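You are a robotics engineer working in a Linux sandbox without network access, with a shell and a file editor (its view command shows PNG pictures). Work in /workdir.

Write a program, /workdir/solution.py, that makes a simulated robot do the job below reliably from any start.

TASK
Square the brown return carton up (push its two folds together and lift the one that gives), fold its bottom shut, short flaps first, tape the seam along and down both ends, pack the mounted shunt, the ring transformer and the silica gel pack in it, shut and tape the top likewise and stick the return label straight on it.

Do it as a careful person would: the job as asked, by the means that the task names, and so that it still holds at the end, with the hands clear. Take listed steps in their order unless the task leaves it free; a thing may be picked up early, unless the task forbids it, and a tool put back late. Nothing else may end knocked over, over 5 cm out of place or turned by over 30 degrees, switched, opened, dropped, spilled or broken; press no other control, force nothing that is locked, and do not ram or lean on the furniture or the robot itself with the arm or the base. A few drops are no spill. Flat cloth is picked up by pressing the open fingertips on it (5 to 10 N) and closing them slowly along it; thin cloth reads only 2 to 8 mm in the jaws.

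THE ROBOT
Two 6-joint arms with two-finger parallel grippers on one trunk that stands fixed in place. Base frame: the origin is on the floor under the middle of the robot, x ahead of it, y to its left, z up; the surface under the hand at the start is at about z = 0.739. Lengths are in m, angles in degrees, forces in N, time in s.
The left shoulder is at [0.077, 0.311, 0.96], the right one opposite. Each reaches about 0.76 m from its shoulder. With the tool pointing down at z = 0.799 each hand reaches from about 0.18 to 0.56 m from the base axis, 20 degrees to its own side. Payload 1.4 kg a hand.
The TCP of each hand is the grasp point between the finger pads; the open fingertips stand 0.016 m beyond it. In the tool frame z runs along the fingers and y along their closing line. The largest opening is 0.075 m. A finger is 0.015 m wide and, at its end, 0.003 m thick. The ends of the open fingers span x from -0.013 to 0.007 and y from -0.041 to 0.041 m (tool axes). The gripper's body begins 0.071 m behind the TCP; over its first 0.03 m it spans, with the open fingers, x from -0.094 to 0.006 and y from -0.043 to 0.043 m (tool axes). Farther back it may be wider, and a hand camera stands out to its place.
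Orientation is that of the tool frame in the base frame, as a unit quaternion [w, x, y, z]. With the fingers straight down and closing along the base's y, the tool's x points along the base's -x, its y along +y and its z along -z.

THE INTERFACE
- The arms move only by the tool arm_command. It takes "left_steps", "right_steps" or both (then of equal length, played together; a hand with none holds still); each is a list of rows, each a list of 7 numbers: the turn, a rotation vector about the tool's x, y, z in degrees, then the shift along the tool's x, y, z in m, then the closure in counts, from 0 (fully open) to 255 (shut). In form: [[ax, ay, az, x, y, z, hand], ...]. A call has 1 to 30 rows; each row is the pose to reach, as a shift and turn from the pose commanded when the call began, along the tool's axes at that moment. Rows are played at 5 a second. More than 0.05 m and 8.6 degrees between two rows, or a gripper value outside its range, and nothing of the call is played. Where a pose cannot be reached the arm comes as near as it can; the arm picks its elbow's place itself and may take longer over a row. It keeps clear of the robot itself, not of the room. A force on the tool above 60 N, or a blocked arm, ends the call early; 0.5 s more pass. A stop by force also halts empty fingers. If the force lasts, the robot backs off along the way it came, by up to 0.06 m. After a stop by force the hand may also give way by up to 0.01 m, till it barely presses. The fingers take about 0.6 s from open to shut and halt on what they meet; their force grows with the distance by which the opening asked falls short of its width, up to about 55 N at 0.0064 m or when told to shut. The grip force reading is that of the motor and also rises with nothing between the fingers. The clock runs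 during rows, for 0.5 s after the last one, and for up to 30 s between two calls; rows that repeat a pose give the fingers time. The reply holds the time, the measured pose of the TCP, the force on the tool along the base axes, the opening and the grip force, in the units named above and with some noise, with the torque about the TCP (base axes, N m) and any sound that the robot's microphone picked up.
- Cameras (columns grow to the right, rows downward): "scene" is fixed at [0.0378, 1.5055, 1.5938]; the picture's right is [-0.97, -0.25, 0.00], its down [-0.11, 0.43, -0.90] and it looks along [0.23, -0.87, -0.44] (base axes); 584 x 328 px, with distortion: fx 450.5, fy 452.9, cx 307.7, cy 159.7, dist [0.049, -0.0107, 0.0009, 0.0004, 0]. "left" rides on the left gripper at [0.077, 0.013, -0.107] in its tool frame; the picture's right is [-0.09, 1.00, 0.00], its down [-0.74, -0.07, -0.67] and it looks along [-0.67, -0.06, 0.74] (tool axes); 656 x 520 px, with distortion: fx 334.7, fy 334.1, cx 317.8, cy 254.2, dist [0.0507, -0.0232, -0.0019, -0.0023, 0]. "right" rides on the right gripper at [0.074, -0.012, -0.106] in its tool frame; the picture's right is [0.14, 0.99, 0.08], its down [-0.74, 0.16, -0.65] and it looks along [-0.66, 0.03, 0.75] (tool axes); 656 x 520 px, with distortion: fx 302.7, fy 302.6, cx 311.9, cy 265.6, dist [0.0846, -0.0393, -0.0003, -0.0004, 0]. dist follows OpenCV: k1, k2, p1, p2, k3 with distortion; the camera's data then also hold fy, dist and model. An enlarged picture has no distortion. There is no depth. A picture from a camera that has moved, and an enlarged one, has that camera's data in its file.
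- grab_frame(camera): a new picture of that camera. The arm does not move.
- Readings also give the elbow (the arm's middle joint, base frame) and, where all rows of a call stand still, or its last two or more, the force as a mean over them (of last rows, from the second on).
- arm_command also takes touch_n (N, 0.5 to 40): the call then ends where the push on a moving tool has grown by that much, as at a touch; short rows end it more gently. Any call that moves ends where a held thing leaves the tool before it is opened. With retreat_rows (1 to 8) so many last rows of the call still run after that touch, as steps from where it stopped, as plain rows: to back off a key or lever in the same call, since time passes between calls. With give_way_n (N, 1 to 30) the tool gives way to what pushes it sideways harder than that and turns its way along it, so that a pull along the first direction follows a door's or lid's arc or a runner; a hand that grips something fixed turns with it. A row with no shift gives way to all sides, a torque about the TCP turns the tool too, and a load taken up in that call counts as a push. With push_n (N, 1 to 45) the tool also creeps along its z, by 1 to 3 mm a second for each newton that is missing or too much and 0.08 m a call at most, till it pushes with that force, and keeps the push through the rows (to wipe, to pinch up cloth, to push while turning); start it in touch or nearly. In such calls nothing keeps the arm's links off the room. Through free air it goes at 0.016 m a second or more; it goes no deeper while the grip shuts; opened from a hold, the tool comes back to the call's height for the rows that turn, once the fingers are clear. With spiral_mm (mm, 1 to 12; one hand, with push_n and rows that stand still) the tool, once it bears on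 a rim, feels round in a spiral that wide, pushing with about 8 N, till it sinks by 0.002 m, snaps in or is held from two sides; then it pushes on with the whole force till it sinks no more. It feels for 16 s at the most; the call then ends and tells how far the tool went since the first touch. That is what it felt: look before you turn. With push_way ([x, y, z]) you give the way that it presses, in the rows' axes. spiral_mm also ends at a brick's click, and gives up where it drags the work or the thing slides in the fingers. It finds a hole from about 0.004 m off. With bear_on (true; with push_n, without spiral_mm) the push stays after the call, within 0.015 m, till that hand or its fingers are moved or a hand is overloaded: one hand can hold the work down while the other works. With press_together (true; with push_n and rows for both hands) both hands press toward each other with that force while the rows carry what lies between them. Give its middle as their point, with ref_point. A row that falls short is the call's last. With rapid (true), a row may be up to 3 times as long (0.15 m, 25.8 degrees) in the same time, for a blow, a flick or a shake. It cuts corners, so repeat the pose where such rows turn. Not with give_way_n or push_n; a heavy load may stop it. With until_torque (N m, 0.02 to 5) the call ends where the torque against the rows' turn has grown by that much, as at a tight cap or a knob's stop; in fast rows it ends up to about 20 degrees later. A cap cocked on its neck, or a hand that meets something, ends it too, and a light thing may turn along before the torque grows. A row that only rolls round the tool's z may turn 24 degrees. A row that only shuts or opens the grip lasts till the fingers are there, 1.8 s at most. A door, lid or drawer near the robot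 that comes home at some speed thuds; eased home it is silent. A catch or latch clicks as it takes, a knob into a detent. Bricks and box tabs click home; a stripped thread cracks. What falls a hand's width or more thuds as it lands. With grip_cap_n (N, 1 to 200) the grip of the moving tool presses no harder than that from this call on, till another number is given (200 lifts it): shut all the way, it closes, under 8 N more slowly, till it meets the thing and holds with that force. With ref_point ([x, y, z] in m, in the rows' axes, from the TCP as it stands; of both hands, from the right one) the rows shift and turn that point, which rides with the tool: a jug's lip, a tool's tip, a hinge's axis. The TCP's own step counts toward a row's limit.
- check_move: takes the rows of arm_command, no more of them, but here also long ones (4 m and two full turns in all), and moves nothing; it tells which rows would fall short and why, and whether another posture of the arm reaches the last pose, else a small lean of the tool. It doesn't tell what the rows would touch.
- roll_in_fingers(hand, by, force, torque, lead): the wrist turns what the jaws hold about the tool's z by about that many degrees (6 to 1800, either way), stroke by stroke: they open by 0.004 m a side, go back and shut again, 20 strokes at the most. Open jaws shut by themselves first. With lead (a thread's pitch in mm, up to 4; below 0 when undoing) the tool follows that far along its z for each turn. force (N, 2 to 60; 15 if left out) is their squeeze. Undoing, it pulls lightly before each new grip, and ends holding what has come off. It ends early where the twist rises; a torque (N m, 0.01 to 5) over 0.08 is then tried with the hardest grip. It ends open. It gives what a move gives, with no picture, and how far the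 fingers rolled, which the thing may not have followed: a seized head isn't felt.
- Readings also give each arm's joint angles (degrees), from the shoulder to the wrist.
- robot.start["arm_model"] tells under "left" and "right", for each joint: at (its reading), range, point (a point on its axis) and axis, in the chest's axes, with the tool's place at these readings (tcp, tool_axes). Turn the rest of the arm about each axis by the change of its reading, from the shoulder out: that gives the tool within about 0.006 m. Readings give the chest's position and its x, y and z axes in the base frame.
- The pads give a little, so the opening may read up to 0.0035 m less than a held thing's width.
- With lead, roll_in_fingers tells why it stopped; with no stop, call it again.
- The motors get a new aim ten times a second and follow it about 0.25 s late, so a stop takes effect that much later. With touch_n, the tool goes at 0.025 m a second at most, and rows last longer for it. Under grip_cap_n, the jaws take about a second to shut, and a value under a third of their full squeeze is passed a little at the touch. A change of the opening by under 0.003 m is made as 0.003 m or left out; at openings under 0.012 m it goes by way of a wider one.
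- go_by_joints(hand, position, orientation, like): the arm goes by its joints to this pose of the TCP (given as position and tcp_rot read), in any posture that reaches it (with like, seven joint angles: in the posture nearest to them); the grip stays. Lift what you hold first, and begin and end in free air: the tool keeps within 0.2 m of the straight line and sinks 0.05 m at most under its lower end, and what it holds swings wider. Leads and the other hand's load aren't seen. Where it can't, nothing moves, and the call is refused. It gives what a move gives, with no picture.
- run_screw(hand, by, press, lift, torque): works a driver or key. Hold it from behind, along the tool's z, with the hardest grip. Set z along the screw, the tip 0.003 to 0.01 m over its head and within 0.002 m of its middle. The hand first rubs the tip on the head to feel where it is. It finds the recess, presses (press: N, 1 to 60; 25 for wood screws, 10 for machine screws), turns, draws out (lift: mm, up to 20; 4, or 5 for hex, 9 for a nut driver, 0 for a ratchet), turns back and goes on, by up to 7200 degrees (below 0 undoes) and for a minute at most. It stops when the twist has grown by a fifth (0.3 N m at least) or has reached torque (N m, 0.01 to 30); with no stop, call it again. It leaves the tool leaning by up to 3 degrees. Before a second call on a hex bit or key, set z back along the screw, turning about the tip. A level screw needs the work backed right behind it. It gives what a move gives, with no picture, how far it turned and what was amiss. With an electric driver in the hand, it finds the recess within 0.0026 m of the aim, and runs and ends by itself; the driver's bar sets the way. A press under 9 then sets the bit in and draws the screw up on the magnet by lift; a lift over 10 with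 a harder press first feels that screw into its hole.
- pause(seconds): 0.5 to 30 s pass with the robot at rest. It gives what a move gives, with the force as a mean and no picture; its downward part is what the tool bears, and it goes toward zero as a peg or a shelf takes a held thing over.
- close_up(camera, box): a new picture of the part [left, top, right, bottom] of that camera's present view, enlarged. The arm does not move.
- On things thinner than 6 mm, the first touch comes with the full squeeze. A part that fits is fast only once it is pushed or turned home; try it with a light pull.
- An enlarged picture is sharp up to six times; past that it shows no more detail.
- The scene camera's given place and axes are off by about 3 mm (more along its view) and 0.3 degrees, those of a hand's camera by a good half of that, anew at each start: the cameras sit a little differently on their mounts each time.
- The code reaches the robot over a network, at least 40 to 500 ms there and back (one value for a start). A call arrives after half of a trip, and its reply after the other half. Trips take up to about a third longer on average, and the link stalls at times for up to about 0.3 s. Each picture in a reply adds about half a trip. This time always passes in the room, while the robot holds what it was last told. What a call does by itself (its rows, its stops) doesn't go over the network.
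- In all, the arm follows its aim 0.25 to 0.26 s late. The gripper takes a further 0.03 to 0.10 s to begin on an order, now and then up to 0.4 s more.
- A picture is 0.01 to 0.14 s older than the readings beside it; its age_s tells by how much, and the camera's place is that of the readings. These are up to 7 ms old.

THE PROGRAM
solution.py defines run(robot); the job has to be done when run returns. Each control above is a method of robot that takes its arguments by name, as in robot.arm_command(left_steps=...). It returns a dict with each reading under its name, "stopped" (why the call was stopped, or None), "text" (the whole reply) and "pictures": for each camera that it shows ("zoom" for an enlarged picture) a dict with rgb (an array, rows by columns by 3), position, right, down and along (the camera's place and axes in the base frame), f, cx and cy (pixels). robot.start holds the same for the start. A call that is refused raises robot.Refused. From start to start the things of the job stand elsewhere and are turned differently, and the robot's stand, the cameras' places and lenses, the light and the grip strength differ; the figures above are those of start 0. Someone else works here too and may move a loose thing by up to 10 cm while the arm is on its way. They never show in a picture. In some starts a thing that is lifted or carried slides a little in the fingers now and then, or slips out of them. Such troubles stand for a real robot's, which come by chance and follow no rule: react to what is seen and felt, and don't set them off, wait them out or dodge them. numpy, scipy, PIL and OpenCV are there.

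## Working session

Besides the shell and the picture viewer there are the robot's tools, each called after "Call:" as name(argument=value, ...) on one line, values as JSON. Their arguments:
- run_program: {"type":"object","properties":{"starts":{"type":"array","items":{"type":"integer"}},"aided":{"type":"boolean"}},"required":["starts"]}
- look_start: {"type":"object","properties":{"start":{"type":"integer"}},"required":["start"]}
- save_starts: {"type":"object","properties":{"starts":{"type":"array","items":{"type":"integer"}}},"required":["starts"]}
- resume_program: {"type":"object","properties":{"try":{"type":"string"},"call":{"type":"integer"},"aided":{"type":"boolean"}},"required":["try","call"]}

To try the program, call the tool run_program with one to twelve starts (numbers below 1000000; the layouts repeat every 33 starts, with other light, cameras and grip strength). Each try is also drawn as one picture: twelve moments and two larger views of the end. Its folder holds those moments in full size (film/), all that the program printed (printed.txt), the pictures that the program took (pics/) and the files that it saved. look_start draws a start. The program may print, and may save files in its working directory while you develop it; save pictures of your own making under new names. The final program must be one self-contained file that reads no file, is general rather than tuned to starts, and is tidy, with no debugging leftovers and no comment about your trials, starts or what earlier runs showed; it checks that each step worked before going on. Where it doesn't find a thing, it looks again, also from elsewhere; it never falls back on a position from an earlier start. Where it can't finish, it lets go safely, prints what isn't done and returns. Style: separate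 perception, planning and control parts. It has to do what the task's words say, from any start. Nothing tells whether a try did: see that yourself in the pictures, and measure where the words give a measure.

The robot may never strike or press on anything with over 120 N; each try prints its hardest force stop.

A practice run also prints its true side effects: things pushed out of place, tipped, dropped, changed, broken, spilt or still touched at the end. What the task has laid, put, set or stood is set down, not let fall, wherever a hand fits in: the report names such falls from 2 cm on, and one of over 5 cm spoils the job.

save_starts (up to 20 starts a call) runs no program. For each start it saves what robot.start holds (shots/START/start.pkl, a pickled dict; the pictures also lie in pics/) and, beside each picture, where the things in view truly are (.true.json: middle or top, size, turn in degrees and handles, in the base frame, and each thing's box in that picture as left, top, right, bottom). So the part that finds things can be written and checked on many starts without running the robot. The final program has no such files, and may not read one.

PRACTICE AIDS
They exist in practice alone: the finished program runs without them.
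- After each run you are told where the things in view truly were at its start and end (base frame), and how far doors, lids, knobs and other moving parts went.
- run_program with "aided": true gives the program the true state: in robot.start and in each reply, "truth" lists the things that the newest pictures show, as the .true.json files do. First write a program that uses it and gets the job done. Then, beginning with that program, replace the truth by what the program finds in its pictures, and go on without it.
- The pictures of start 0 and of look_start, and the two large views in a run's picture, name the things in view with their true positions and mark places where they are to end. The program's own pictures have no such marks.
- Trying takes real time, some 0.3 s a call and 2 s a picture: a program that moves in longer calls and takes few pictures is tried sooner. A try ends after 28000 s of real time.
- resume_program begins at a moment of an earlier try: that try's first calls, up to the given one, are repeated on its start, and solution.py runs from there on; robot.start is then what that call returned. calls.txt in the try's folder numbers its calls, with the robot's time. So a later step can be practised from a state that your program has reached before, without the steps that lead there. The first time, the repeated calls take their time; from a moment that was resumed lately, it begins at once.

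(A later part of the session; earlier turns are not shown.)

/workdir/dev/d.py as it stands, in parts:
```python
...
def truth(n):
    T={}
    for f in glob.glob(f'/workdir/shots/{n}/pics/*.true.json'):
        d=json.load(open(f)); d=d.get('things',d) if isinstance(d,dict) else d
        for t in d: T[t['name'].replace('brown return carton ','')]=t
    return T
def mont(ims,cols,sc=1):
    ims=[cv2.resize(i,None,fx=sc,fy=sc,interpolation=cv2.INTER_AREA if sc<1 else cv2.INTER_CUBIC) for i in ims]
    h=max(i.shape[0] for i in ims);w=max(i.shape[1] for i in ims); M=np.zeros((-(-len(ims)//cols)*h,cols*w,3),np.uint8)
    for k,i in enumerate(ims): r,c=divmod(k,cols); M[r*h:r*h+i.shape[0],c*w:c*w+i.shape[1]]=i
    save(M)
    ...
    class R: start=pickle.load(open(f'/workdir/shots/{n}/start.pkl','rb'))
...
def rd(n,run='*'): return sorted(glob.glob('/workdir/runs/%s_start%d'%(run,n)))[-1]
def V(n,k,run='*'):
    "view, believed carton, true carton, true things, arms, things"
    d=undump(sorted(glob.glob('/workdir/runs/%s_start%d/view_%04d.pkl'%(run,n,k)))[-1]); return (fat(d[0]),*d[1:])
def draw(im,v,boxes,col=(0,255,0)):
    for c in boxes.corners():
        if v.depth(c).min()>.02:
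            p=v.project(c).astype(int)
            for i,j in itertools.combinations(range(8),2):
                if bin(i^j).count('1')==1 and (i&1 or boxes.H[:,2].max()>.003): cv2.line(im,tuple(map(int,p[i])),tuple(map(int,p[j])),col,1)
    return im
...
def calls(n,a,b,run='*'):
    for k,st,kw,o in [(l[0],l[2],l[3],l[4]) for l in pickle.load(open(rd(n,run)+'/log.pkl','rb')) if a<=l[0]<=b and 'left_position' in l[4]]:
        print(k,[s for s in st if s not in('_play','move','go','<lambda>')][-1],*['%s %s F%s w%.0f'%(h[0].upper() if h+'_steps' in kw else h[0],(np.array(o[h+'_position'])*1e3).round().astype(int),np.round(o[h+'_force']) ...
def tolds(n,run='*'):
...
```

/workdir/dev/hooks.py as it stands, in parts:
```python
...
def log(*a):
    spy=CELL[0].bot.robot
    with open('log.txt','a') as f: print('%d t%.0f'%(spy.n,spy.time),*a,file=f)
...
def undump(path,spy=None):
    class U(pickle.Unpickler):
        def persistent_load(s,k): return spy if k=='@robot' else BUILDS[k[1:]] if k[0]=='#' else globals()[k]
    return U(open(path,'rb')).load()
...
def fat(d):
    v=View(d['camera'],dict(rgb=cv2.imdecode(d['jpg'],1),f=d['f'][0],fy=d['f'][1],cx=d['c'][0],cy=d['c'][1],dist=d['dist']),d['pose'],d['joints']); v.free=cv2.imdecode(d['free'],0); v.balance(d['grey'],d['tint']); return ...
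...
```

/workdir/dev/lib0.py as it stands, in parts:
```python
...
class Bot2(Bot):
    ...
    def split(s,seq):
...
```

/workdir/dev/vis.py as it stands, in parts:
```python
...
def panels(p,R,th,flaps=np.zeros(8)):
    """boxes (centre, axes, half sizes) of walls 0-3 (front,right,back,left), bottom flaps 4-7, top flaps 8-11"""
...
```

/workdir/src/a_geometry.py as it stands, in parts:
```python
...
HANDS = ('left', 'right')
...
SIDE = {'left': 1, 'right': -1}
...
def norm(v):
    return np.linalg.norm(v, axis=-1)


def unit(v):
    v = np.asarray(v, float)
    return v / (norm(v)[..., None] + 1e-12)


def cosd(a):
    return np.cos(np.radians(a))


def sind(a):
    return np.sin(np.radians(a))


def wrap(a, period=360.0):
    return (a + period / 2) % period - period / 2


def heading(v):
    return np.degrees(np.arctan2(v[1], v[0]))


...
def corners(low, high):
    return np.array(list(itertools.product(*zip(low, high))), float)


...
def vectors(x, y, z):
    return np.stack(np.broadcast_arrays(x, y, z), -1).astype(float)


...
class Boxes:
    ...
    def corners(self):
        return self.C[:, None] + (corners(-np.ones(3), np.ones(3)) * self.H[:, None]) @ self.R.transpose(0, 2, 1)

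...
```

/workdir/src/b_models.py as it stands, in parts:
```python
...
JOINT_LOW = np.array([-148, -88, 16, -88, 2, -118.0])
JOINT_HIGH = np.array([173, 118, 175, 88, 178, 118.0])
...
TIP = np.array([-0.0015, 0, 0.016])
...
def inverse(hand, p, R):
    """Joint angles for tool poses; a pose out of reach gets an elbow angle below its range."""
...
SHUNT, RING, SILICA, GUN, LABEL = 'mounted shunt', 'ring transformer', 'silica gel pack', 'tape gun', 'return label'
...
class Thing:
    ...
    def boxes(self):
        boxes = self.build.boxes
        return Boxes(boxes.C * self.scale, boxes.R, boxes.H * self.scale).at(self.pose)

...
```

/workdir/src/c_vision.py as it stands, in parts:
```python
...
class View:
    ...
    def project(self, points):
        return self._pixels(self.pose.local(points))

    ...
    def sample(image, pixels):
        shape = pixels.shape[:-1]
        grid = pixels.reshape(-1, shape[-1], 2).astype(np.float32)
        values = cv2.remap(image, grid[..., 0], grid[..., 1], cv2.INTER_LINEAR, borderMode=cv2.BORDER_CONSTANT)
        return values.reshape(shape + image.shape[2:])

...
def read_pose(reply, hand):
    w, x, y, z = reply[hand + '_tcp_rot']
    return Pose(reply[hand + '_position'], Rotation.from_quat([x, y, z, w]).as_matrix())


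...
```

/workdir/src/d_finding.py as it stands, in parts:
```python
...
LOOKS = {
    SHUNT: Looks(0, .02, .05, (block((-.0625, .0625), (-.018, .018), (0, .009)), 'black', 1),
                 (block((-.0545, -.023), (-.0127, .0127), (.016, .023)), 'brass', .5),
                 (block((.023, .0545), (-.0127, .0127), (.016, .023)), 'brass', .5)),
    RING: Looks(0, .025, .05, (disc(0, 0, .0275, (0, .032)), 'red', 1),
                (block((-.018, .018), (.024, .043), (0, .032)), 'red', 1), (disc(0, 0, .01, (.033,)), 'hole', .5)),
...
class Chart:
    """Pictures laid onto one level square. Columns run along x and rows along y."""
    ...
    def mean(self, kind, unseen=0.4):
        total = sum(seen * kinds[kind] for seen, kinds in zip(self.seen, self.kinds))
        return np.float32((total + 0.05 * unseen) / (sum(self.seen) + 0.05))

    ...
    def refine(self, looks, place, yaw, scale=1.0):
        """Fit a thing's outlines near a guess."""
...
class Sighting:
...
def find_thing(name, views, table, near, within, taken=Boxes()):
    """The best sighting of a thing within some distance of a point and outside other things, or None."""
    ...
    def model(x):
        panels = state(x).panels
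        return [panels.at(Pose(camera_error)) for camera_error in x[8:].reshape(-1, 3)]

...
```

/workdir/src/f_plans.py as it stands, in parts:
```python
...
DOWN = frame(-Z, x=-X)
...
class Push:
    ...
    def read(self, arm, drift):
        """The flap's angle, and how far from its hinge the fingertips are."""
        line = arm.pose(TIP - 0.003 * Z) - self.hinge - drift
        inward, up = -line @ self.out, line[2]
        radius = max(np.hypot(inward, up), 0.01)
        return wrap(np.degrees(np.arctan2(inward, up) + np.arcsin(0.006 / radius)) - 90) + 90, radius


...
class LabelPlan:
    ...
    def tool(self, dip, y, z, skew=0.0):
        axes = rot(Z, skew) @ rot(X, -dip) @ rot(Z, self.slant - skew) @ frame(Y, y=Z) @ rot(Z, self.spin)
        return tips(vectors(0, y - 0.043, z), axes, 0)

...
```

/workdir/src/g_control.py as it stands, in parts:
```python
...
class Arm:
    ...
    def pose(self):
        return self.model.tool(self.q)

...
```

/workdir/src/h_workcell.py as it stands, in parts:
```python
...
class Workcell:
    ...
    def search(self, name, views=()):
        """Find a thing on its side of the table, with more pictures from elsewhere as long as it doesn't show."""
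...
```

```bash
cd /workdir; python3 - <<'E'
exec(open('dev/d.py').read())
for h in HANDS: print(inverse(h,np.array([0.25,0.37*SIDE[h],1.04]),DOWN), JOINT_LOW, JOINT_HIGH)
E
awk '/===== 8/,/===== 9/' runs/067_start38/log.txt | grep -v FIT | cut -c1-170 | head -70; cat runs/067_start38/printed.txt; grep -n "FIND" runs/067_start38/log.txt | head -14 | cut -c1-170
```

```text
[-16.654  -4.656  95.317  89.339  90.    -16.654] [-148.  -88.   16.  -88.    2. -118.] [173. 118. 175.  88. 178. 118.]
[-16.654  -4.656  95.317  89.339  90.    -16.654] [-148.  -88.   16.  -88.    2. -118.] [173. 118. 175.  88. 178. 118.]
597 t1285 ===== 8 pack the silica gel pack
597 t1285 >pull silica gel pack
597 t1285 PLAN reach the silica gel pack [16. 16. inf] []
603 t1303  slid [-72.858  60.119   0.   ] [array([-68.944,  57.851,   0.   ])]
605 t1308 FIND silica gel pack [605] [0.752 0.118] -137 m 0.99 v 0.84 s 0.98 ERR [3. 0.] 0.3
605 t1308 >pull silica gel pack
605 t1308 PLAN reach the silica gel pack [15. 16. inf] []
610 t1324  slid [-73.823  58.588   0.   ] [array([-68.944,  57.851,   0.   ])]
612 t1329 FIND silica gel pack [612] [0.76  0.112] -137 m 0.99 v 0.90 s 0.98 ERR [11. -5.] 0.1
612 t1329 >pull silica gel pack
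612 t1329 PLAN reach the silica gel pack [12. 17. inf] []
617 t1344  slid [-47.537  79.057   0.   ] [array([-45.   ,  77.942,   0.   ])]
619 t1347 FIND silica gel pack [619] [0.756 0.115] -136 m 0.99 v 0.61 s 0.99 ERR [ 7. -2.] 1.6
619 t1347 >pull silica gel pack
619 t1347 PLAN reach the silica gel pack [10. 16. inf] []
624 t1364  slid [-73.741  60.218   0.   ] [array([-68.944,  57.851,   0.   ])]
626 t1368 FIND silica gel pack [626] [0.753 0.118] -138 m 0.99 v 0.99 s 0.98 ERR [4. 1.] -0.8
626 t1368 >pull silica gel pack
626 t1368 PLAN reach the silica gel pack [14. 16. inf] []
631 t1383  slid [-73.761  59.72    0.   ] [array([-68.944,  57.851,   0.   ])]
633 t1388 FIND silica gel pack [633] None
633 t1388 FIND silica gel pack [] None
635 t1391 FIND silica gel pack [635] None
635 t1391 FIND silica gel pack [635] None
637 t1396 FIND silica gel pack [637] None
637 t1396 FIND silica gel pack [635, 637] None
639 t1402 FIND silica gel pack [639] None
639 t1402 FIND silica gel pack [637, 639] None
641 t1406 FIND silica gel pack [641] None
641 t1406 FIND silica gel pack [639, 641] None
643 t1412 FIND silica gel pack [643] None
643 t1412 FAIL pull the silica gel pack was not found
643 t1412 >let_go
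648 t1420 CARTON [0.455 0.003 0.804] yaw 56 up 1 op 88 fl [87 90 85 85  0  0  0  0]
648 t1420 >pull silica gel pack
648 t1420 PLAN reach the silica gel pack [15. 23. inf] []
652 t1438  slid [-90.786  32.252   0.   ] [array([-84.572,  30.782,   0.   ])]
654 t1442 FIND silica gel pack [654] None
654 t1442 FIND silica gel pack [] None
656 t1446 FIND silica gel pack [656] None
656 t1446 FIND silica gel pack [656] [0.735 0.104] -135 m 0.98 v 1.00 s 0.94 ERR [-14. -13.] 2.3
658 t1451 FIND silica gel pack [658] [0.753 0.11 ] -138 m 0.98 v 1.00 s 0.98 ERR [ 4. -8.] -0.2
658 t1451 >pull silica gel pack
658 t1451 PLAN reach the silica gel pack [12. 16. inf] []
663 t1466  slid [-72.832  60.135   0.   ] [array([-68.944,  57.851,   0.   ])]
665 t1470 FIND silica gel pack [665] [0.75  0.118] -137 m 0.99 v 0.89 s 0.98 ERR [1. 1.] 0.2
665 t1470 >pull silica gel pack
665 t1470 PLAN reach the silica gel pack [16. 16. inf] []
670 t1486  slid [-72.094  59.556   0.   ] [array([-68.944,  57.851,   0.   ])]
672 t1490 FIND silica gel pack [672] [0.753 0.118] -138 m 0.98 v 0.96 s 0.99 ERR [4. 1.] -0.5
672 t1490 >pull silica gel pack
672 t1490 PLAN reach the silica gel pack [14. 16. inf] []
677 t1505  slid [-72.467  60.315   0.   ] [array([-68.944,  57.851,   0.   ])]
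679 t1510 FIND silica gel pack [679] [0.751 0.119] -137 m 0.98 v 0.93 s 0.99 ERR [2. 1.] 0.1
679 t1510 >pull silica gel pack
679 t1510 PLAN reach the silica gel pack [16. 16. inf] []
684 t1525  slid [-72.99   59.483   0.   ] [array([-68.944,  57.851,   0.   ])]
686 t1529 FIND silica gel pack [686] [0.754 0.115] -139 m 0.99 v 0.92 s 1.00 ERR [ 5. -2.] -1.2
686 t1529 >pull silica gel pack
686 t1529 PLAN reach the silica gel pack [12. 16. inf] []
691 t1545  slid [-73.174  57.469   0.   ] [array([-68.944,  57.851,   0.   ])]
693 t1549 FIND silica gel pack [693] [0.753 0.117] -138 m 0.99 v 0.99 s 0.99 ERR [ 4. -0.] -0.5
693 t1549 >let_go
698 t1558 CARTON [0.455 0.002 0.804] yaw 56 up 1 op 88 fl [87 90 85 85  0  0  0  0]
698 t1558 >pull silica gel pack
698 t1558 PLAN reach the silica gel pack [14. 16. inf] []
702 t1574  slid [-74.972  60.235   0.   ] [array([-68.944,  57.851,   0.   ])]
704 t1578 FIND silica gel pack [704] [0.753 0.118] 43 m 0.99 v 1.00 s 0.97 ERR [4. 1.] 0.4
704 t1578 >pull silica gel pack
704 t1578 PLAN reach the silica gel pack [14. 16. inf] []
Trouble while trying to fold the short bottom flaps: the short flaps do not stay folded.
Trouble while trying to pack the silica gel pack: the silica gel pack was not found.
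Trouble while trying to pack the silica gel pack: the silica gel pack cannot be brought within reach.
Trouble while trying to pack the silica gel pack: the silica gel pack was not found.
Trouble while trying to pack the silica gel pack: the silica gel pack was not found.
FAILED 8 pack the silica gel pack
Trouble while trying to fold the long top flaps: the long flaps do not stay folded.
Trouble while trying to fold the long top flaps: the carton has moved.
DONE
real 2936 cpu 216
6:56 t135 FIND tape gun [52, 54] [ 0.702 -0.256] -12 m 0.91 v 0.99 s 1.00 ERR [ 1. -7.] -0.0
7:58 t142 FIND tape gun [58] [ 0.703 -0.254] -12 m 0.89 v 1.00 s 1.00 ERR [ 2. -4.] 0.4
8:58 t142 FIND return label [52, 54] [ 0.623 -0.458] -83 m 0.84 v 1.00 s 1.00 ERR [-3. -8.] 1.0
9:60 t148 FIND return label [60] [ 0.624 -0.457] -84 m 0.92 v 1.00 s 1.00 ERR [-1. -7.] -0.1
10:60 t148 FIND mounted shunt [52, 54] [0.402 0.39 ] 33 m 0.79 v 1.00 s 1.03 ERR [-2.  4.] -0.6
11:62 t154 FIND mounted shunt [62] [0.401 0.387] 32 m 0.91 v 1.00 s 1.04 ERR [-3.  2.] -1.1
12:62 t154 FIND ring transformer [52, 54] [0.547 0.384] -99 m 0.79 v 1.00 s 1.01 ERR [-1.  4.] 1.6
13:64 t160 FIND ring transformer [64] [0.548 0.381] -101 m 0.85 v 1.00 s 1.00 ERR [-0.  1.] -0.6
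14:64 t160 FIND silica gel pack [52, 54] [0.748 0.119] -137 m 0.99 v 1.00 s 0.97 ERR [-1.  2.] 0.9
15:66 t165 FIND silica gel pack [66] [0.749 0.114] -138 m 1.00 v 1.00 s 0.98 ERR [ 0. -3.] -0.5
326:605 t1308 FIND silica gel pack [605] [0.752 0.118] -137 m 0.99 v 0.84 s 0.98 ERR [3. 0.] 0.3
330:612 t1329 FIND silica gel pack [612] [0.76  0.112] -137 m 0.99 v 0.90 s 0.98 ERR [11. -5.] 0.1
334:619 t1347 FIND silica gel pack [619] [0.756 0.115] -136 m 0.99 v 0.61 s 0.99 ERR [ 7. -2.] 1.6
338:626 t1368 FIND silica gel pack [626] [0.753 0.118] -138 m 0.99 v 0.99 s 0.98 ERR [4. 1.] -0.8
```

```bash
cd /workdir; sed -n '1,/^def find_table/p' src/d_*.py; sed -n '/^class Build/,$p' src/b_*.py
```

```text
# ======================================================================== perception: finding things on the table


def block(x, y, z):
    return corners(*zip(x, y, z))


def disc(x, y, radius, z):
    angle, height = grid(range(0, 360, 20), z)
    return vectors(x + radius * cosd(angle), y + radius * sind(angle), height)


class Looks:
    """How a thing looks: convex parts (points, kind of surface, weight), the lowest first.

    Its origin lies `level` above the table, its markings `top` above that, and its size varies by `spread`."""

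    def __init__(self, level, top, spread, *parts):
        self.level, self.top, self.spread, self.parts = level, top, spread, parts
        self.radius = max(norm(points[:, :2]).max() for points, _, _ in parts)


FLAT = 'flat carton'
LOOKS = {
    SHUNT: Looks(0, .02, .05, (block((-.0625, .0625), (-.018, .018), (0, .009)), 'black', 1),
                 (block((-.0545, -.023), (-.0127, .0127), (.016, .023)), 'brass', .5),
                 (block((.023, .0545), (-.0127, .0127), (.016, .023)), 'brass', .5)),
    RING: Looks(0, .025, .05, (disc(0, 0, .0275, (0, .032)), 'red', 1),
                (block((-.018, .018), (.024, .043), (0, .032)), 'red', 1), (disc(0, 0, .01, (.033,)), 'hole', .5)),
    SILICA: Looks(0, .028, .05, (block((-.0425, .0425), (-.026, .026), (.02, .028)), 'white', .1),
                  (block((-.03, .03), (.004, .013), (.028, .028)), 'blue', 1),
                  (block((-.03, .03), (-.0135, -.0045), (.028, .028)), 'blue', 1)),
    GUN: Looks(.029, .022, 0, (block((-.1535, -.023), (-.0285, -.0065), (-.021, .021)), 'red', 1),
               (disc(.034, .008, .054, (-.024, .024)), 'warm', .1), (disc(.034, .008, .036, (.026,)), 'red', 1)),
    LABEL: Looks(.075, 0, 0, (block((-.06, .06), (-.026, .084), (-.01, 0)), 'dark', 1),
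                 (block((-.038, .038), (-.057, .057), (0, 0)), 'white', 1),
                 (block((-.029, .029), (-.004, .046), (0, 0)), 'print', .3),
                 (block((-.028, .028), (-.041, -.019), (0, 0)), 'grey', .3)),
    FLAT: Looks(CARD / 2, .008, 0, (block((-.11, .26), (-.13, .13), (0, .01)), 'card', 1))}


def closing(image, size):
    return cv2.morphologyEx(image, cv2.MORPH_CLOSE, np.ones((size, size), np.uint8))


def surface_kinds(view, pixels, step):
    """How well each cell of a grid, `step` metres fine, shows each kind of surface."""
    light, red, yellow = np.moveaxis(view.sample(view.colour, pixels) - np.float32([0, *view.grey]), 2, 0)
    stroke, around = (int(size / step + 0.5) * 2 + 1 for size in (0.003, 0.03))
    shade = light - cv2.dilate(cv2.blur(light, (3, 3)), np.ones((around, around), np.uint8))
    paper, warmth = closing(shade, stroke), red + yellow
    white, black, ruby = ramp(paper, -.65, -.35) * ramp(warmth, .3, .2), ramp(shade, -.6, -.95), ramp(red - .5 * yellow, .17, .29)
    return {'light': light, 'dark': ramp(shade, -.45, -.75), 'black': black, 'white': white, 'hole': np.maximum(black, 1 - ruby),
            'print': np.minimum(4 * cv2.blur(white * ramp(paper - shade, .06, .2), (2 * stroke - 1,) * 2), 1),
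            'grey': ramp(cv2.blur(shade, (stroke, stroke)), -.08, -.18) * ramp(paper, -.8, -.6), 'red': ruby,
            'brass': 1.3 * ramp(yellow - red, .05, .2), 'card': view.sample(view.card, pixels), 'warm': ramp(warmth, .25, .4),
            'blue': 2.2 * white * ramp(closing(warmth, 2 * stroke + 1) - warmth, .04, .11) * ramp(warmth, -.04, -.12)}


class Chart:
    """Pictures laid onto one level square. Columns run along x and rows along y."""

    def __init__(self, views, centre, radius, step):
        u = np.arange(-radius, radius, step)
        self.step, self.points = step, centre + vectors(u[None], u[:, None], 0)
        self.eyes, self.seen, self.kinds = [], [], []
        for view in views:
            line = view.pose.p - self.points
            seen = view.sees(self.points) & (line[..., 2] > 0.35 * norm(line))
            if seen.mean() > 0.02:
                self.eyes.append(view.pose.p)
                self.seen.append(seen * np.float32(np.minimum(0.45 / norm(line), 1) ** 2))
                self.kinds.append(surface_kinds(view, view.project(self.points), step))

    def mean(self, kind, unseen=0.4):
        total = sum(seen * kinds[kind] for seen, kinds in zip(self.seen, self.kinds))
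        return np.float32((total + 0.05 * unseen) / (sum(self.seen) + 0.05))

    def _paint(self, looks, pose, scale, eye, corner, size):
        """Which part of a thing covers each cell of a window, as seen from a place."""
        image = np.zeros(size, np.uint8)
        for number, (points, _, _) in enumerate(looks.parts, 1):
            rays = pose(points * scale) - eye
            cells = (eye + rays * (corner[2] - eye[2]) / np.minimum(rays[:, 2:], -0.01) - corner)[:, :2] / self.step
            cells -= 0.4 * np.sign(cells - cells.mean(0))
            cv2.fillConvexPoly(image, cv2.convexHull(np.rint(16 * cells).astype(np.int32)), number, shift=4)
        return image

    def guesses(self, looks, allowed, count):
        """The places and turns at which a thing's top view matches best."""
        half = int(looks.radius / self.step) + 2
        means = {kind: self.mean(kind) - 0.5 for _, kind, _ in looks.parts}
        corner, yaws, scores = np.array([-half * self.step, -half * self.step, 0]), np.arange(0, 360, 10.0), []
        for yaw in yaws:
            image = self._paint(looks, Pose(0 * X, rot(Z, yaw)), 1, 100 * Z, corner, (2 * half + 1,) * 2)
            parts = [cv2.filter2D(means[kind], -1, np.float32(image == k) / (image == k).sum())
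                     for k, (_, kind, _) in enumerate(looks.parts, 1)]
            scores.append(np.where(allowed, np.mean(parts, 0) + np.min(parts, 0), -9))
        best, found = np.max(scores, 0), []
        for _ in range(count):
            cell = np.unravel_index(best.argmax(), best.shape)
            if best[cell] > -0.6:
                found.append((self.points[cell] - looks.top * Z, yaws[np.argmax([s[cell] for s in scores])]))
            best[norm(self.points - self.points[cell]) < 0.6 * looks.radius] = -9
        return found

    def refine(self, looks, place, yaw, scale=1.0):
        """Fit a thing's outlines near a guess."""
        reach = looks.radius * 1.15 + 0.04
        low, high = (np.maximum((place + s * reach - self.points[0, 0]) / self.step, 0).astype(int) for s in (-1, 1))
        window = np.s_[low[1]:high[1], low[0]:high[0]]
        corner, size = self.points[low[1], low[0]], self.seen[0][window].shape
        near = norm((self.points[window] - place)[..., :2]) < looks.radius
        k = np.argmax([(seen[window][near] > 0).mean() ** 3 * unit(eye - place)[2] / norm(eye - place)
                       for seen, eye in zip(self.seen, self.eyes)])
        seen, weights = self.seen[k][window] > 0, np.array([weight for _, _, weight in looks.parts])

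        def unpack(x):
            return Pose(place + 0.01 * np.array([x[0], x[1], 0]), rot(Z, yaw + 8 * x[2])), scale + looks.spread * x[3]

        def tally(x):
            image = self._paint(looks, *unpack(x), self.eyes[k], corner, size)
            parts = [(image == j, self.kinds[k][kind][window]) for j, (_, kind, _) in enumerate(looks.parts, 1)]
            return np.array([(kind[part] @ seen[part], seen[part].sum(), part.sum()) for part, kind in parts]).T

        def cost(x):
            matched, shown, _ = tally(x)
            return (2 * x[3] ** 2 + 0.2 * x[:3] @ x[:3]) * 1e-5 / self.step ** 2 - weights @ (matched - 0.5 * shown)

        x = np.zeros(4)
        for width in (1, 0.3):
            x = minimize(cost, x, method='Nelder-Mead', options={
                'initial_simplex': x + width * (np.eye(5, 4) - 0.2), 'xatol': 0.02, 'fatol': 1, 'maxfev': 150}).x
        matched, shown, whole = tally(x)
        shares = np.minimum((matched + 3) / (shown + 5), 1)
        return Sighting(*unpack(x), (shares.mean() + shares.min()) / 2, shown @ weights / (whole @ weights + 1))


class Sighting:
    """Where a thing was seen, its size against the usual one, how well it matched and how much of it showed."""

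    def __init__(self, pose, scale, match, visible):
        self.pose, self.scale, self.match, self.visible = pose, scale, match, visible


def find_thing(name, views, table, near, within, taken=Boxes()):
    """The best sighting of a thing within some distance of a point and outside other things, or None."""
    looks = LOOKS[name]
    radius = within + looks.radius + 0.03
    chart = Chart(views, np.array([*near[:2], table + looks.level + looks.top]), radius, max(0.001, radius / 190))
    if not chart.eyes:
        return None
    allowed = (norm((chart.points - near)[..., :2]) < within) & (taken.distance(chart.points) > 0.005)
    found = [chart.refine(looks, place, yaw + turn) for place, yaw in chart.guesses(looks, allowed, 3 if within > 0.2 else 1)
             for turn in (0, 180)]
    return max((s for s in found if s.match > 0.6 and s.visible > 0.4), key=lambda s: s.match, default=None)


def confirm_thing(thing, view):
    """A sighting of a thing close to where it is taken to be, or None."""
    looks = LOOKS[thing.name]
    chart = Chart([view], thing.pose.p + looks.top * Z, 1.15 * looks.radius + 0.04, 0.001)
    if not chart.eyes:
        return None
    sighting = chart.refine(looks, thing.pose.p, heading(thing.pose.R[:, 0]), thing.scale)
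    return sighting if sighting.match > 0.6 and sighting.visible > 0.15 else None


TABLE_WIDTH = 1.2


def find_table(views, inside):
class Build:
    """A kind of loose thing: its boxes and balls, its weight, and where, how wide and how hard it is gripped."""

    def __init__(self, hand, boxes, balls=(), weight=0.0, spot=np.zeros(3), width=0.0, squeeze=200, turns=(0,), shifts=(0,)):
        self.hand, self.boxes, self.balls = hand, sum((Boxes.between(*b) for b in boxes), Boxes()), np.reshape(balls, (-1, 4))
        self.weight, self.spot, self.width, self.squeeze = weight, np.array(spot), width, squeeze
        self.turns, self.shifts = turns, shifts


BUILDS = {
    SHUNT: Build('left', [([-.0625, -.018, 0], [.0625, .018, .031])], [[x, 0, .016, .019] for x in np.linspace(-.048, .048, 5)],
                 2.0, [0, 0, .006], .036, 40),
    RING: Build('left', [([-.028, -.028, 0], [.028, .028, .037]), ([-.019, .024, 0], [.019, .044, .037])],
                ring_of_balls(0, 0, .018, .01, .02) + [[0, .028, .018, .02]], 1.5, [0, 0, .008], .056, 30, (50, 70, 90, 110, 130)),
    SILICA: Build('left', [([-.0425, -.026, 0], [.0425, .026, .028])],
                  [[x, y, .014, .016] for x in (-.028, 0, .028) for y in (-.012, .012)], 0.5, [0, 0, .008], .052, 6,
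                  shifts=(0, -.02, .02)),
    GUN: Build('right', [([-.154, -.029, -.022], [-.02, -.006, .022]), ([-.02, -.046, -.029], [.088, .062, .029]),
                         ([.088, -.063, -.029], [.154, -.02, .027])],
               [[x, -.0175, 0, .024] for x in (-.135, -.1, -.065, -.03)] + ring_of_balls(.034, .008, 0, .028, .031)
               + [[.105, -.04, 0, .027], [.135, -.045, 0, .027]], 4.2, [-.05, -.0175, -.0115], .022),
    LABEL: Build('right', [([-.06, -.04, -.075], [.06, .085, 0]), ([-.038, -.057, -.004], [.038, -.04, 0])])}


class Thing:
    """A loose thing as it was last seen or put. `grip` is the tool's pose on it while it is held."""

    def __init__(self, name, pose, scale=1.0):
        self.name, self.build, self.hand = name, BUILDS[name], BUILDS[name].hand
        self.pose, self.home, self.scale, self.grip, self.lost = pose, pose, scale, None, False

    def boxes(self):
        boxes = self.build.boxes
        return Boxes(boxes.C * self.scale, boxes.R, boxes.H * self.scale).at(self.pose)

    def balls(self):
        return self.build.balls * self.scale

    def width(self):
        return self.build.width * self.scale
```

```bash
cd /workdir; cat dev/v.py; python3 - <<'E'
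exec(open('dev/d.py').read())
calls(38,597,611)
v,c,tc,tt,arms,things=V(38,605)
cell=undump(rd(38)+'/8.ckpt')[0]
print(cell.table, tt[SILICA].p)
T=tolds(38)
for k in range(598,604):
    o=T[k][1]; p=read_pose(o,'left'); q=inverse('left',p.p,p.R); P=cell.bot['left'].model.tool(q)
    print(k,P(TIP),P.R[:,2],P.R[:,0],q.round(),[r(TIP).round(3) for r in T[k][2].get('left',[])][::3])
for n in (5,):
    print(truth(n)['silica gel pack'])
E
python3 dev/v.py 38 3 0.7 605 612 633 635 637 641
```

```text
# v.py start cols scale calls...  (views of the newest run; prefix s = snap)
exec(open('/workdir/dev/d.py').read())
ims=[]; n=int(sys.argv[1])
for a in sys.argv[4:]:
    if ':' in a: n,a=a.split(':'); n=int(n)
    if a[0]=='s':
        for f in sorted(glob.glob(rd(n)+'/snap_*%s*.jpg'%a[1:])): im=np.array(Image.open(f)); ims.append(tag(cv2.resize(im,(656,int(656*im.shape[0]/im.shape[1]))),f.split('snap_')[1][:-4]))
    else:
        v,c,*_=V(n,int(a.rstrip('c'))); im=v.rgb.copy()
        if a[-1]=='c': draw(im,v,c.panels)
        h,w=im.shape[:2]; an=np.degrees(np.arctan2(v.pose.R[2,0],-v.pose.R[2,1])); ims.append(tag(cv2.warpAffine(im,cv2.getRotationMatrix2D((w/2,h/2),180*(abs(an)>90),1),(w,h)),'%d:%s'%(n,a)))
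mont(ims,int(sys.argv[2]),float(sys.argv[3]))
597 pause l [ 445  173 1068] F[6 2 1] w65 r [ 366 -166 1129] F[2 1 4] w32 
598 grip L [ 445  173 1067] F[7 0 1] w0 r [ 366 -166 1129] F[2 2 3] w32 
599 follow L [732 111 816] F[-9  2  2] w0 r [ 366 -166 1129] F[2 2 4] w32 
600 slide L [658 168 770] F[ 8 -2 -2] w0 r [ 366 -166 1129] F[2 2 3] w32 
601 slide L [661 172 768] F[-7  0  5] w0 r [ 366 -166 1129] F[3 2 5] w32 
602 slide L [664 172 768] F[-8  0  5] w0 r [ 366 -166 1129] F[1 2 2] w32 
603 slide L [664 169 822] F[-1  0 -3] w0 r [ 366 -166 1129] F[2 2 4] w32 
604 follow L [604 220 961] F[ 3 -1 -2] w0 r [ 366 -166 1129] F[2 1 3] w32 
606 follow L [735 116 817] F[-12   2   2] w0 r [ 366 -166 1129] F[2 2 4] w32 
607 slide L [660 172 770] F[ 6 -1 -2] w0 r [ 366 -166 1129] F[2 2 3] w32 
608 slide L [662 176 768] F[-7  0  4] w0 r [ 366 -166 1129] F[2 1 3] w32 
609 slide L [666 174 768] F[-9  1  4] w0 r [ 366 -166 1129] F[2 1 3] w32 
610 slide L [667 172 821] F[ 0  0 -3] w0 r [ 366 -166 1129] F[2 1 4] w32 
611 follow L [636 237 930] F[-8 -2 -2] w0 r [ 366 -166 1129] F[2 2 3] w32 
0.7404632172771434 [0.749 0.117 0.754]
598 [0.435 0.166 1.049] [ 0.049 -0.738 -0.673] [-0.292 -0.655  0.697] [-4. 25. 75. 78. 41. 71.] [array([0.445, 0.162, 1.065])]
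599 [0.736 0.117 0.797] [ 0.789 -0.21  -0.578] [-0.612 -0.351 -0.708] [13. 72. 47.  3. 87. 29.] [array([0.457, 0.162, 1.049]), array([0.511, 0.161, 1.   ]), array([0.581, 0.159, 0.964]), array([0.652, 0.153, 0.946]), array([0.715, 0.144, 0.946]), array([0.757, 0.136, 0.946]), array([0.749, 0.11 , 0.832]), array([0.746, 0.105, 0.803])]
600 [0.661 0.173 0.75 ] [ 0.765 -0.216 -0.607] [-0.641 -0.344 -0.686] [  9.  58.  85. -19.  82.  27.] [array([0.751, 0.104, 0.796]), array([0.749, 0.105, 0.77 ]), array([0.731, 0.119, 0.76 ]), array([0.713, 0.133, 0.761]), array([0.696, 0.148, 0.762]), array([0.679, 0.162, 0.763]), array([0.667, 0.172, 0.763])]
601 [0.664 0.177 0.748] [ 0.756 -0.201 -0.623] [-0.65  -0.345 -0.678] [  8.  59.  83. -17.  83.  27.] [array([0.68 , 0.175, 0.772])]
602 [0.666 0.177 0.747] [ 0.749 -0.206 -0.63 ] [-0.658 -0.345 -0.67 ] [  8.  60.  82. -15.  83.  27.] [array([0.678, 0.172, 0.753])]
603 [0.667 0.174 0.801] [ 0.783 -0.217 -0.583] [-0.62  -0.349 -0.703] [  8.  52.  85. -15.  82.  27.] [array([0.671, 0.172, 0.763]), array([0.68 , 0.169, 0.788]), array([0.684, 0.167, 0.816]), array([0.685, 0.163, 0.836])]
{'name': 'silica gel pack', 'centre': [0.759, 0.108, 0.755], 'size': [0.083, 0.051, 0.027], 'yaw': 42.0, 'tilt': 0, 'foot_top_z': [0.742, 0.769], 'box': [236, 358, 287, 397]}
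```

View /workdir/dev/m.png

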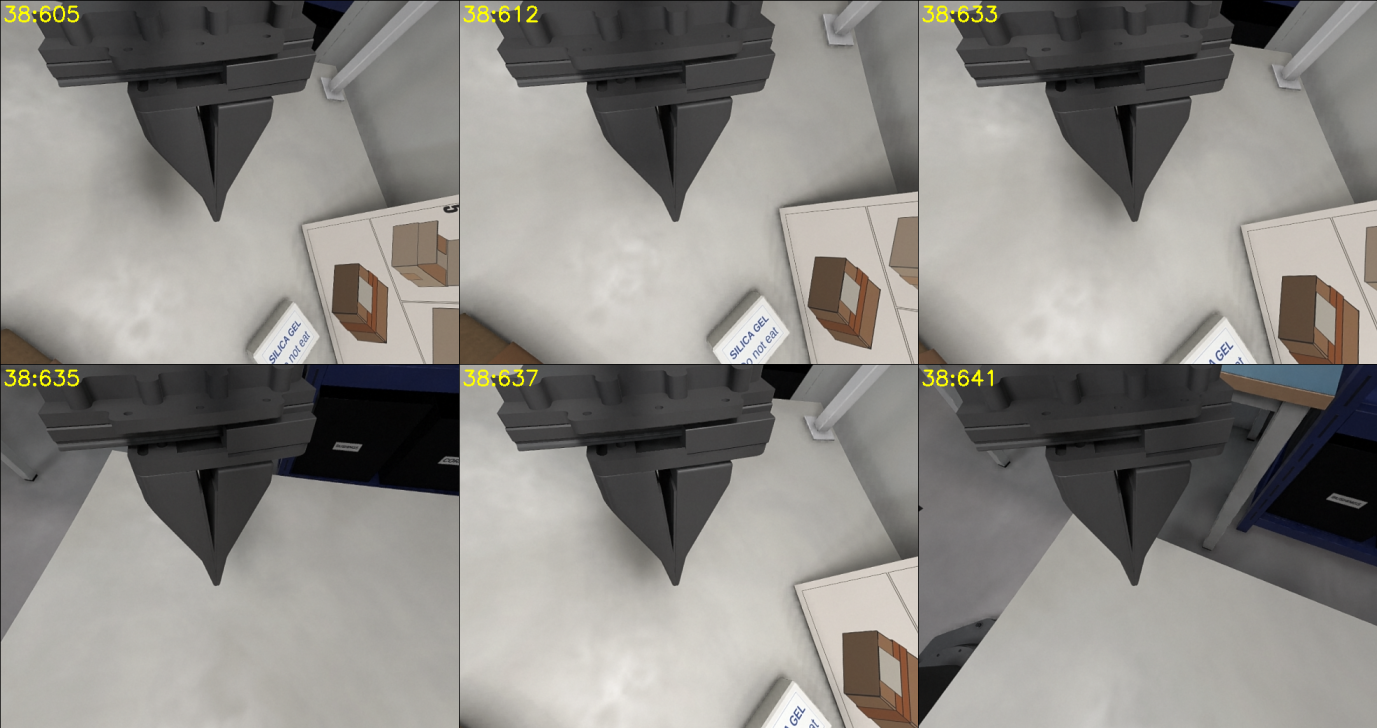

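```bash
cd /workdir; awk '/===== 7/,/===== 8/' runs/067_start42/log.txt | grep -v FIT | cut -c1-150 | head -14; grep -h GLANCE runs/067_start*/log.txt | cut -d' ' -f3- | cut -c1-120 | grep -v "tape gun.* m "; python3 - <<'E'
exec(open('dev/d.py').read())
import re
ks=[int(l.split()[0]) for l in open(rd(42)+'/log.txt') if 'GLANCE ring' in l][:3]
ims=[]
for k in ks:
    v,c,tc,tt,arms,things=V(42,k); im=v.rgb.copy(); im[v.free==0]//=2; draw(im,v,things[RING].boxes()); ims.append(im)
    t=things[RING]; looks=LOOKS[RING]; ch=Chart([v],t.pose.p+looks.top*Z,1.15*looks.radius+.04,.001); print(len(ch.eyes), unit(v.pose.p-t.pose.p-looks.top*Z))
    if ch.eyes: s=ch.refine(looks,t.pose.p,heading(t.pose.R[:,0]),t.scale); print(s.match,s.visible)
mont(ims,3,.7)
E
```

```text
550 t1313 ===== 7 pack the ring transformer
550 t1313 PARK ring transformer [0.565 0.192] -157
550 t1313 >pick ring transformer
553 t1322 GLANCE ring transformer [553] [0.708 0.178] -99 m 0.88 v 1.00 s 0.99 ERR [8. 2.] -0.4
558 t1331 GRIP left 0.0561
560 t1334 HELD pick ring transformer [ 3. -8. 14.]
560 t1334 >put ring transformer
561 t1338 >set_down ring transformer
567 t1352 INSIDE 567
567 t1352 >pick ring transformer
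570 t1365 GLANCE ring transformer [570] None
572 t1368 FIND ring transformer [572] [0.562 0.201] -156 m 0.61 v 1.00 s 1.00 ERR [1. 4.] 0.4
572 t1368 >pick ring transformer
574 t1372 GLANCE ring transformer [574] None
GLANCE mounted shunt [654] None
GLANCE mounted shunt [665] None
GLANCE mounted shunt [669] [0.404 0.238] 74 m 0.92 v 1.00 s 0.95 ERR [-2.  3.] 0.0
GLANCE ring transformer [695] [0.35  0.302] 76 m 0.84 v 1.00 s 1.04 ERR [-3.  4.] -1.1
GLANCE silica gel pack [717] [0.558 0.262] -131 m 0.96 v 1.00 s 1.04 ERR [-2.  4.] -2.2
GLANCE mounted shunt [83] [0.524 0.289] -100 m 0.89 v 1.00 s 1.02 ERR [ 0. -0.] -0.1
GLANCE mounted shunt [629] [0.569 0.332] -99 m 0.88 v 1.00 s 1.01 ERR [ 2. -1.] -0.8
GLANCE ring transformer [653] [0.45  0.376] 178 m 0.71 v 1.00 s 1.00 ERR [-2.  2.] 1.7
GLANCE silica gel pack [684] [0.636 0.22 ] 61 m 0.99 v 0.99 s 1.05 ERR [6. 1.] -0.6
GLANCE silica gel pack [706] [0.638 0.218] 52 m 0.90 v 1.00 s 1.03 ERR [ 8. -1.] -0.8
GLANCE silica gel pack [724] [0.566 0.285] 82 m 0.99 v 1.00 s 1.04 ERR [5. 2.] 0.6
GLANCE mounted shunt [555] [0.4   0.389] 33 m 0.91 v 1.00 s 1.04 ERR [-4.  4.] -0.8
GLANCE ring transformer [579] [0.547 0.384] -102 m 0.85 v 1.00 s 0.99 ERR [-1.  3.] -1.4
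GLANCE mounted shunt [530] [0.495 0.413] 92 m 0.94 v 1.00 s 0.94 ERR [0. 4.] 0.2
GLANCE ring transformer [553] [0.708 0.178] -99 m 0.88 v 1.00 s 0.99 ERR [8. 2.] -0.4
GLANCE ring transformer [570] None
GLANCE ring transformer [574] None
GLANCE ring transformer [578] None
GLANCE ring transformer [587] None
GLANCE ring transformer [595] None
GLANCE ring transformer [601] None
GLANCE ring transformer [612] None
GLANCE ring transformer [616] None
GLANCE ring transformer [620] None
GLANCE ring transformer [629] None
GLANCE ring transformer [637] None
GLANCE ring transformer [641] None
GLANCE silica gel pack [660] [0.683 0.325] 43 m 0.93 v 1.00 s 1.05 ERR [5. 6.] 0.5
GLANCE silica gel pack [677] [0.535 0.405] -67 m 1.00 v 1.00 s 1.04 ERR [-2.  5.] -0.1
GLANCE mounted shunt [611] [0.54  0.412] 160 m 0.89 v 0.99 s 0.99 ERR [1. 5.] 0.1
GLANCE mounted shunt [629] [0.607 0.432] 162 m 0.89 v 0.98 s 0.99 ERR [2. 1.] -0.7
GLANCE ring transformer [656] [0.371 0.333] -126 m 0.77 v 1.00 s 0.95 ERR [-0.  1.] 2.2
GLANCE silica gel pack [685] [0.558 0.329] -96 m 0.95 v 1.00 s 0.93 ERR [-1.  3.] -0.8
GLANCE mounted shunt [727] None
GLANCE mounted shunt [731] [0.318 0.373] 5 m 0.76 v 1.00 s 1.07 ERR [-2.  3.] -1.1
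GLANCE ring transformer [754] [0.534 0.487] -177 m 0.79 v 1.00 s 0.97 ERR [-2.  5.] 0.3
GLANCE silica gel pack [775] [0.302 0.496] -83 m 1.00 v 1.00 s 0.99 ERR [-5.  6.] -0.9
1 [-0.81   0.193  0.554]
0.8790992778227468 0.9997898055701524
1 [-0.031 -0.025  0.999]
0.5206168572784483 0.9996676636756398
1 [-0.037 -0.024  0.999]
0.5053413702746572 0.9996687096239855
```

View /workdir/dev/m.png

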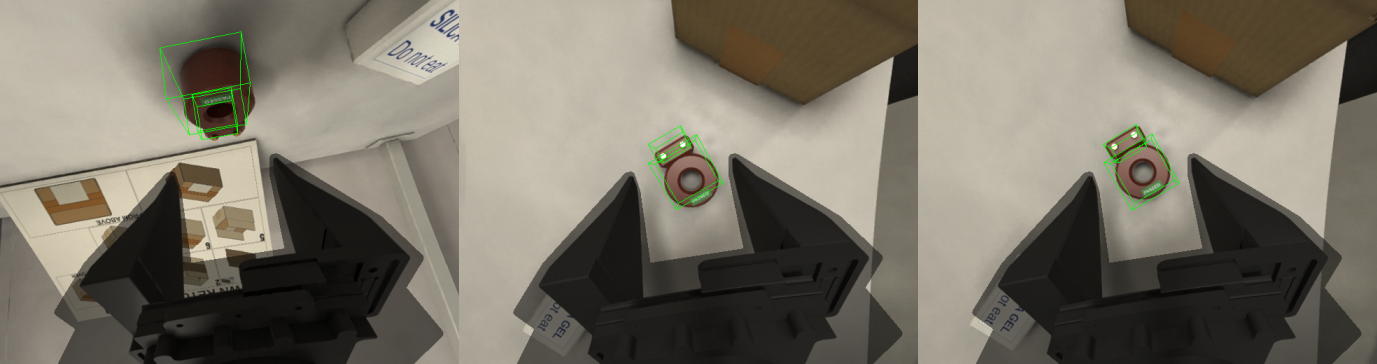

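```bash
cd /workdir; cat > dev/tring.py <<'E'
exec(open('/workdir/dev/d.py').read())
import re,inspect
src=open(glob.glob('/workdir/src/d_*.py')[0]).read(); a=src.index('def surface_kinds'); b=src.index('class Chart')
cur=re.search(r'ramp\(red - [^)]*\)',src[a:b]).group(0)
cases=[]
for d in sorted(glob.glob('/workdir/runs/06[457]_start*')):
    seen={}
    for l in open(d+'/log.txt'):
        m=re.match(r'(\d+) t\d+ (GLANCE|FIND) (ring transformer|tape gun) \[(\d+)\]',l)
        if m and seen.setdefault(m.group(3),[]).append(1) is None and len(seen[m.group(3)])<6: cases.append((d,int(m.group(4)),m.group(3)))
D=[(d,k,name,undump(d+'/view_%04d.pkl'%k)) for d,k,name in cases]
D=[(d,k,name,fat(u[0]),u[3][name],u[1]) for d,k,name,u in D if u[3][name] is not None]
for f in [cur]+sys.argv[1:]:
    exec(src[a:b].replace(cur,f)); R={RING:[],GUN:[]}
    for d,k,name,v,t,c in D:
        table=c.panels.corners()[...,2].min()
        s=find_thing(name,[v],table,t.p+[.03,.02,0],.14)
        R[name].append((s.match,1e3*norm((s.pose.p-t.p)[:2]),abs(wrap(heading(s.pose.R[:,0])-heading(t.R[:,0]))),s.scale) if s else (0,99,99,1))
    for n,r in R.items(): r=np.array(r); print(f,n,len(r),'match',np.sort(r[:,0])[:6],'err',np.median(r[:,1]).round(1),np.sort(r[:,1])[-4:].round(),np.sort(r[:,2])[-4:].round(),'scale',r[:,3].mean().round(3))
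E
python3 dev/tring.py "ramp(red - .8 * yellow, .08, .2)" "ramp(red - .7 * yellow, .1, .22)" "ramp(red - .8 * yellow + .15*shade, .03, .15)"
```

```text
ramp(red - .5 * yellow, .17, .29) ring transformer 52 match [0. 0. 0. 0. 0. 0.] err 4.1 [99. 99. 99. 99.] [99. 99. 99. 99.] scale 0.985
ramp(red - .5 * yellow, .17, .29) tape gun 58 match [0.739 0.756 0.772 0.776 0.791 0.822] err 3.6 [ 7.  8.  8. 12.] [1. 1. 1. 1.] scale 1.0
ramp(red - .8 * yellow, .08, .2) ring transformer 52 match [0. 0. 0. 0. 0. 0.] err 4.0 [99. 99. 99. 99.] [99. 99. 99. 99.] scale 0.995
ramp(red - .8 * yellow, .08, .2) tape gun 58 match [0.741 0.76  0.777 0.784 0.802 0.831] err 3.6 [ 7.  7.  7. 11.] [1. 1. 1. 1.] scale 1.0
ramp(red - .7 * yellow, .1, .22) ring transformer 52 match [0. 0. 0. 0. 0. 0.] err 3.9 [99. 99. 99. 99.] [99. 99. 99. 99.] scale 0.993
ramp(red - .7 * yellow, .1, .22) tape gun 58 match [0.739 0.765 0.77  0.799 0.805 0.828] err 3.8 [ 7.  7.  7. 12.] [1. 1. 1. 1.] scale 1.0
ramp(red - .8 * yellow + .15*shade, .03, .15) ring transformer 52 match [0. 0. 0. 0. 0. 0.] err 3.9 [99. 99. 99. 99.] [99. 99. 99. 99.] scale 0.984
ramp(red - .8 * yellow + .15*shade, .03, .15) tape gun 58 match [0.735 0.766 0.782 0.788 0.793 0.822] err 3.6 [ 7.  7.  7. 12.] [1. 1. 1. 1.] scale 1.0
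```

```bash
cd /workdir; cat >> dev/tring.py <<'E'
ims=[]
for (d,k,name,v,t,c),r in zip([x for x in D if x[2]==RING],R[RING]):
    if r[0]<.7:
        u,w=v.project(t.p).astype(int); P=cv2.copyMakeBorder(v.rgb,300,300,300,300,0); u=np.clip(u,-200,800); w=np.clip(w,-200,700); ims.append(tag(cv2.resize(P[w+240:w+360,u+240:u+360],(240,240)),d[-11:].replace('_start',':')))
        px=v.sample(v.colour,v.project(t.p+vectors(.02*cosd(np.arange(0,360,30)),.02*sind(np.arange(0,360,30)),.012))[None])[0]-[0,*v.grey]; print(d[-11:],k,np.round(r,2),np.median(px,0),v.grey)
mont(ims,6)
E
python3 dev/tring.py "ramp(red - .8 * yellow, .08, .2)"
```

```text
ramp(red - .5 * yellow, .17, .29) ring transformer 52 match [0. 0. 0. 0. 0. 0.] err 4.1 [99. 99. 99. 99.] [99. 99. 99. 99.] scale 0.985
ramp(red - .5 * yellow, .17, .29) tape gun 58 match [0.739 0.756 0.772 0.776 0.791 0.822] err 3.6 [ 7.  8.  8. 12.] [1. 1. 1. 1.] scale 1.0
ramp(red - .8 * yellow, .08, .2) ring transformer 52 match [0. 0. 0. 0. 0. 0.] err 4.0 [99. 99. 99. 99.] [99. 99. 99. 99.] scale 0.995
ramp(red - .8 * yellow, .08, .2) tape gun 58 match [0.741 0.76  0.777 0.784 0.802 0.831] err 3.6 [ 7.  7.  7. 11.] [1. 1. 1. 1.] scale 1.0
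064_start21 66 [ 0 99 99  1] [ 0.    -0.028 -0.082] [0.028 0.082]
064_start30 64 [ 0 99 99  1] [ 0.    -0.118 -0.082] [0.118 0.082]
/064_start9 66 [ 0 99 99  1] [4.435 0.512 0.042] [0.073 0.022]
/064_start9 70 [ 0 99 99  1] [ 0.    -0.073 -0.022] [0.073 0.022]
065_start42 66 [ 0 99 99  1] [ 3.53  -0.009 -0.024] [0.043 0.082]
065_start42 70 [ 0 99 99  1] [ 0.    -0.043 -0.082] [0.043 0.082]
```

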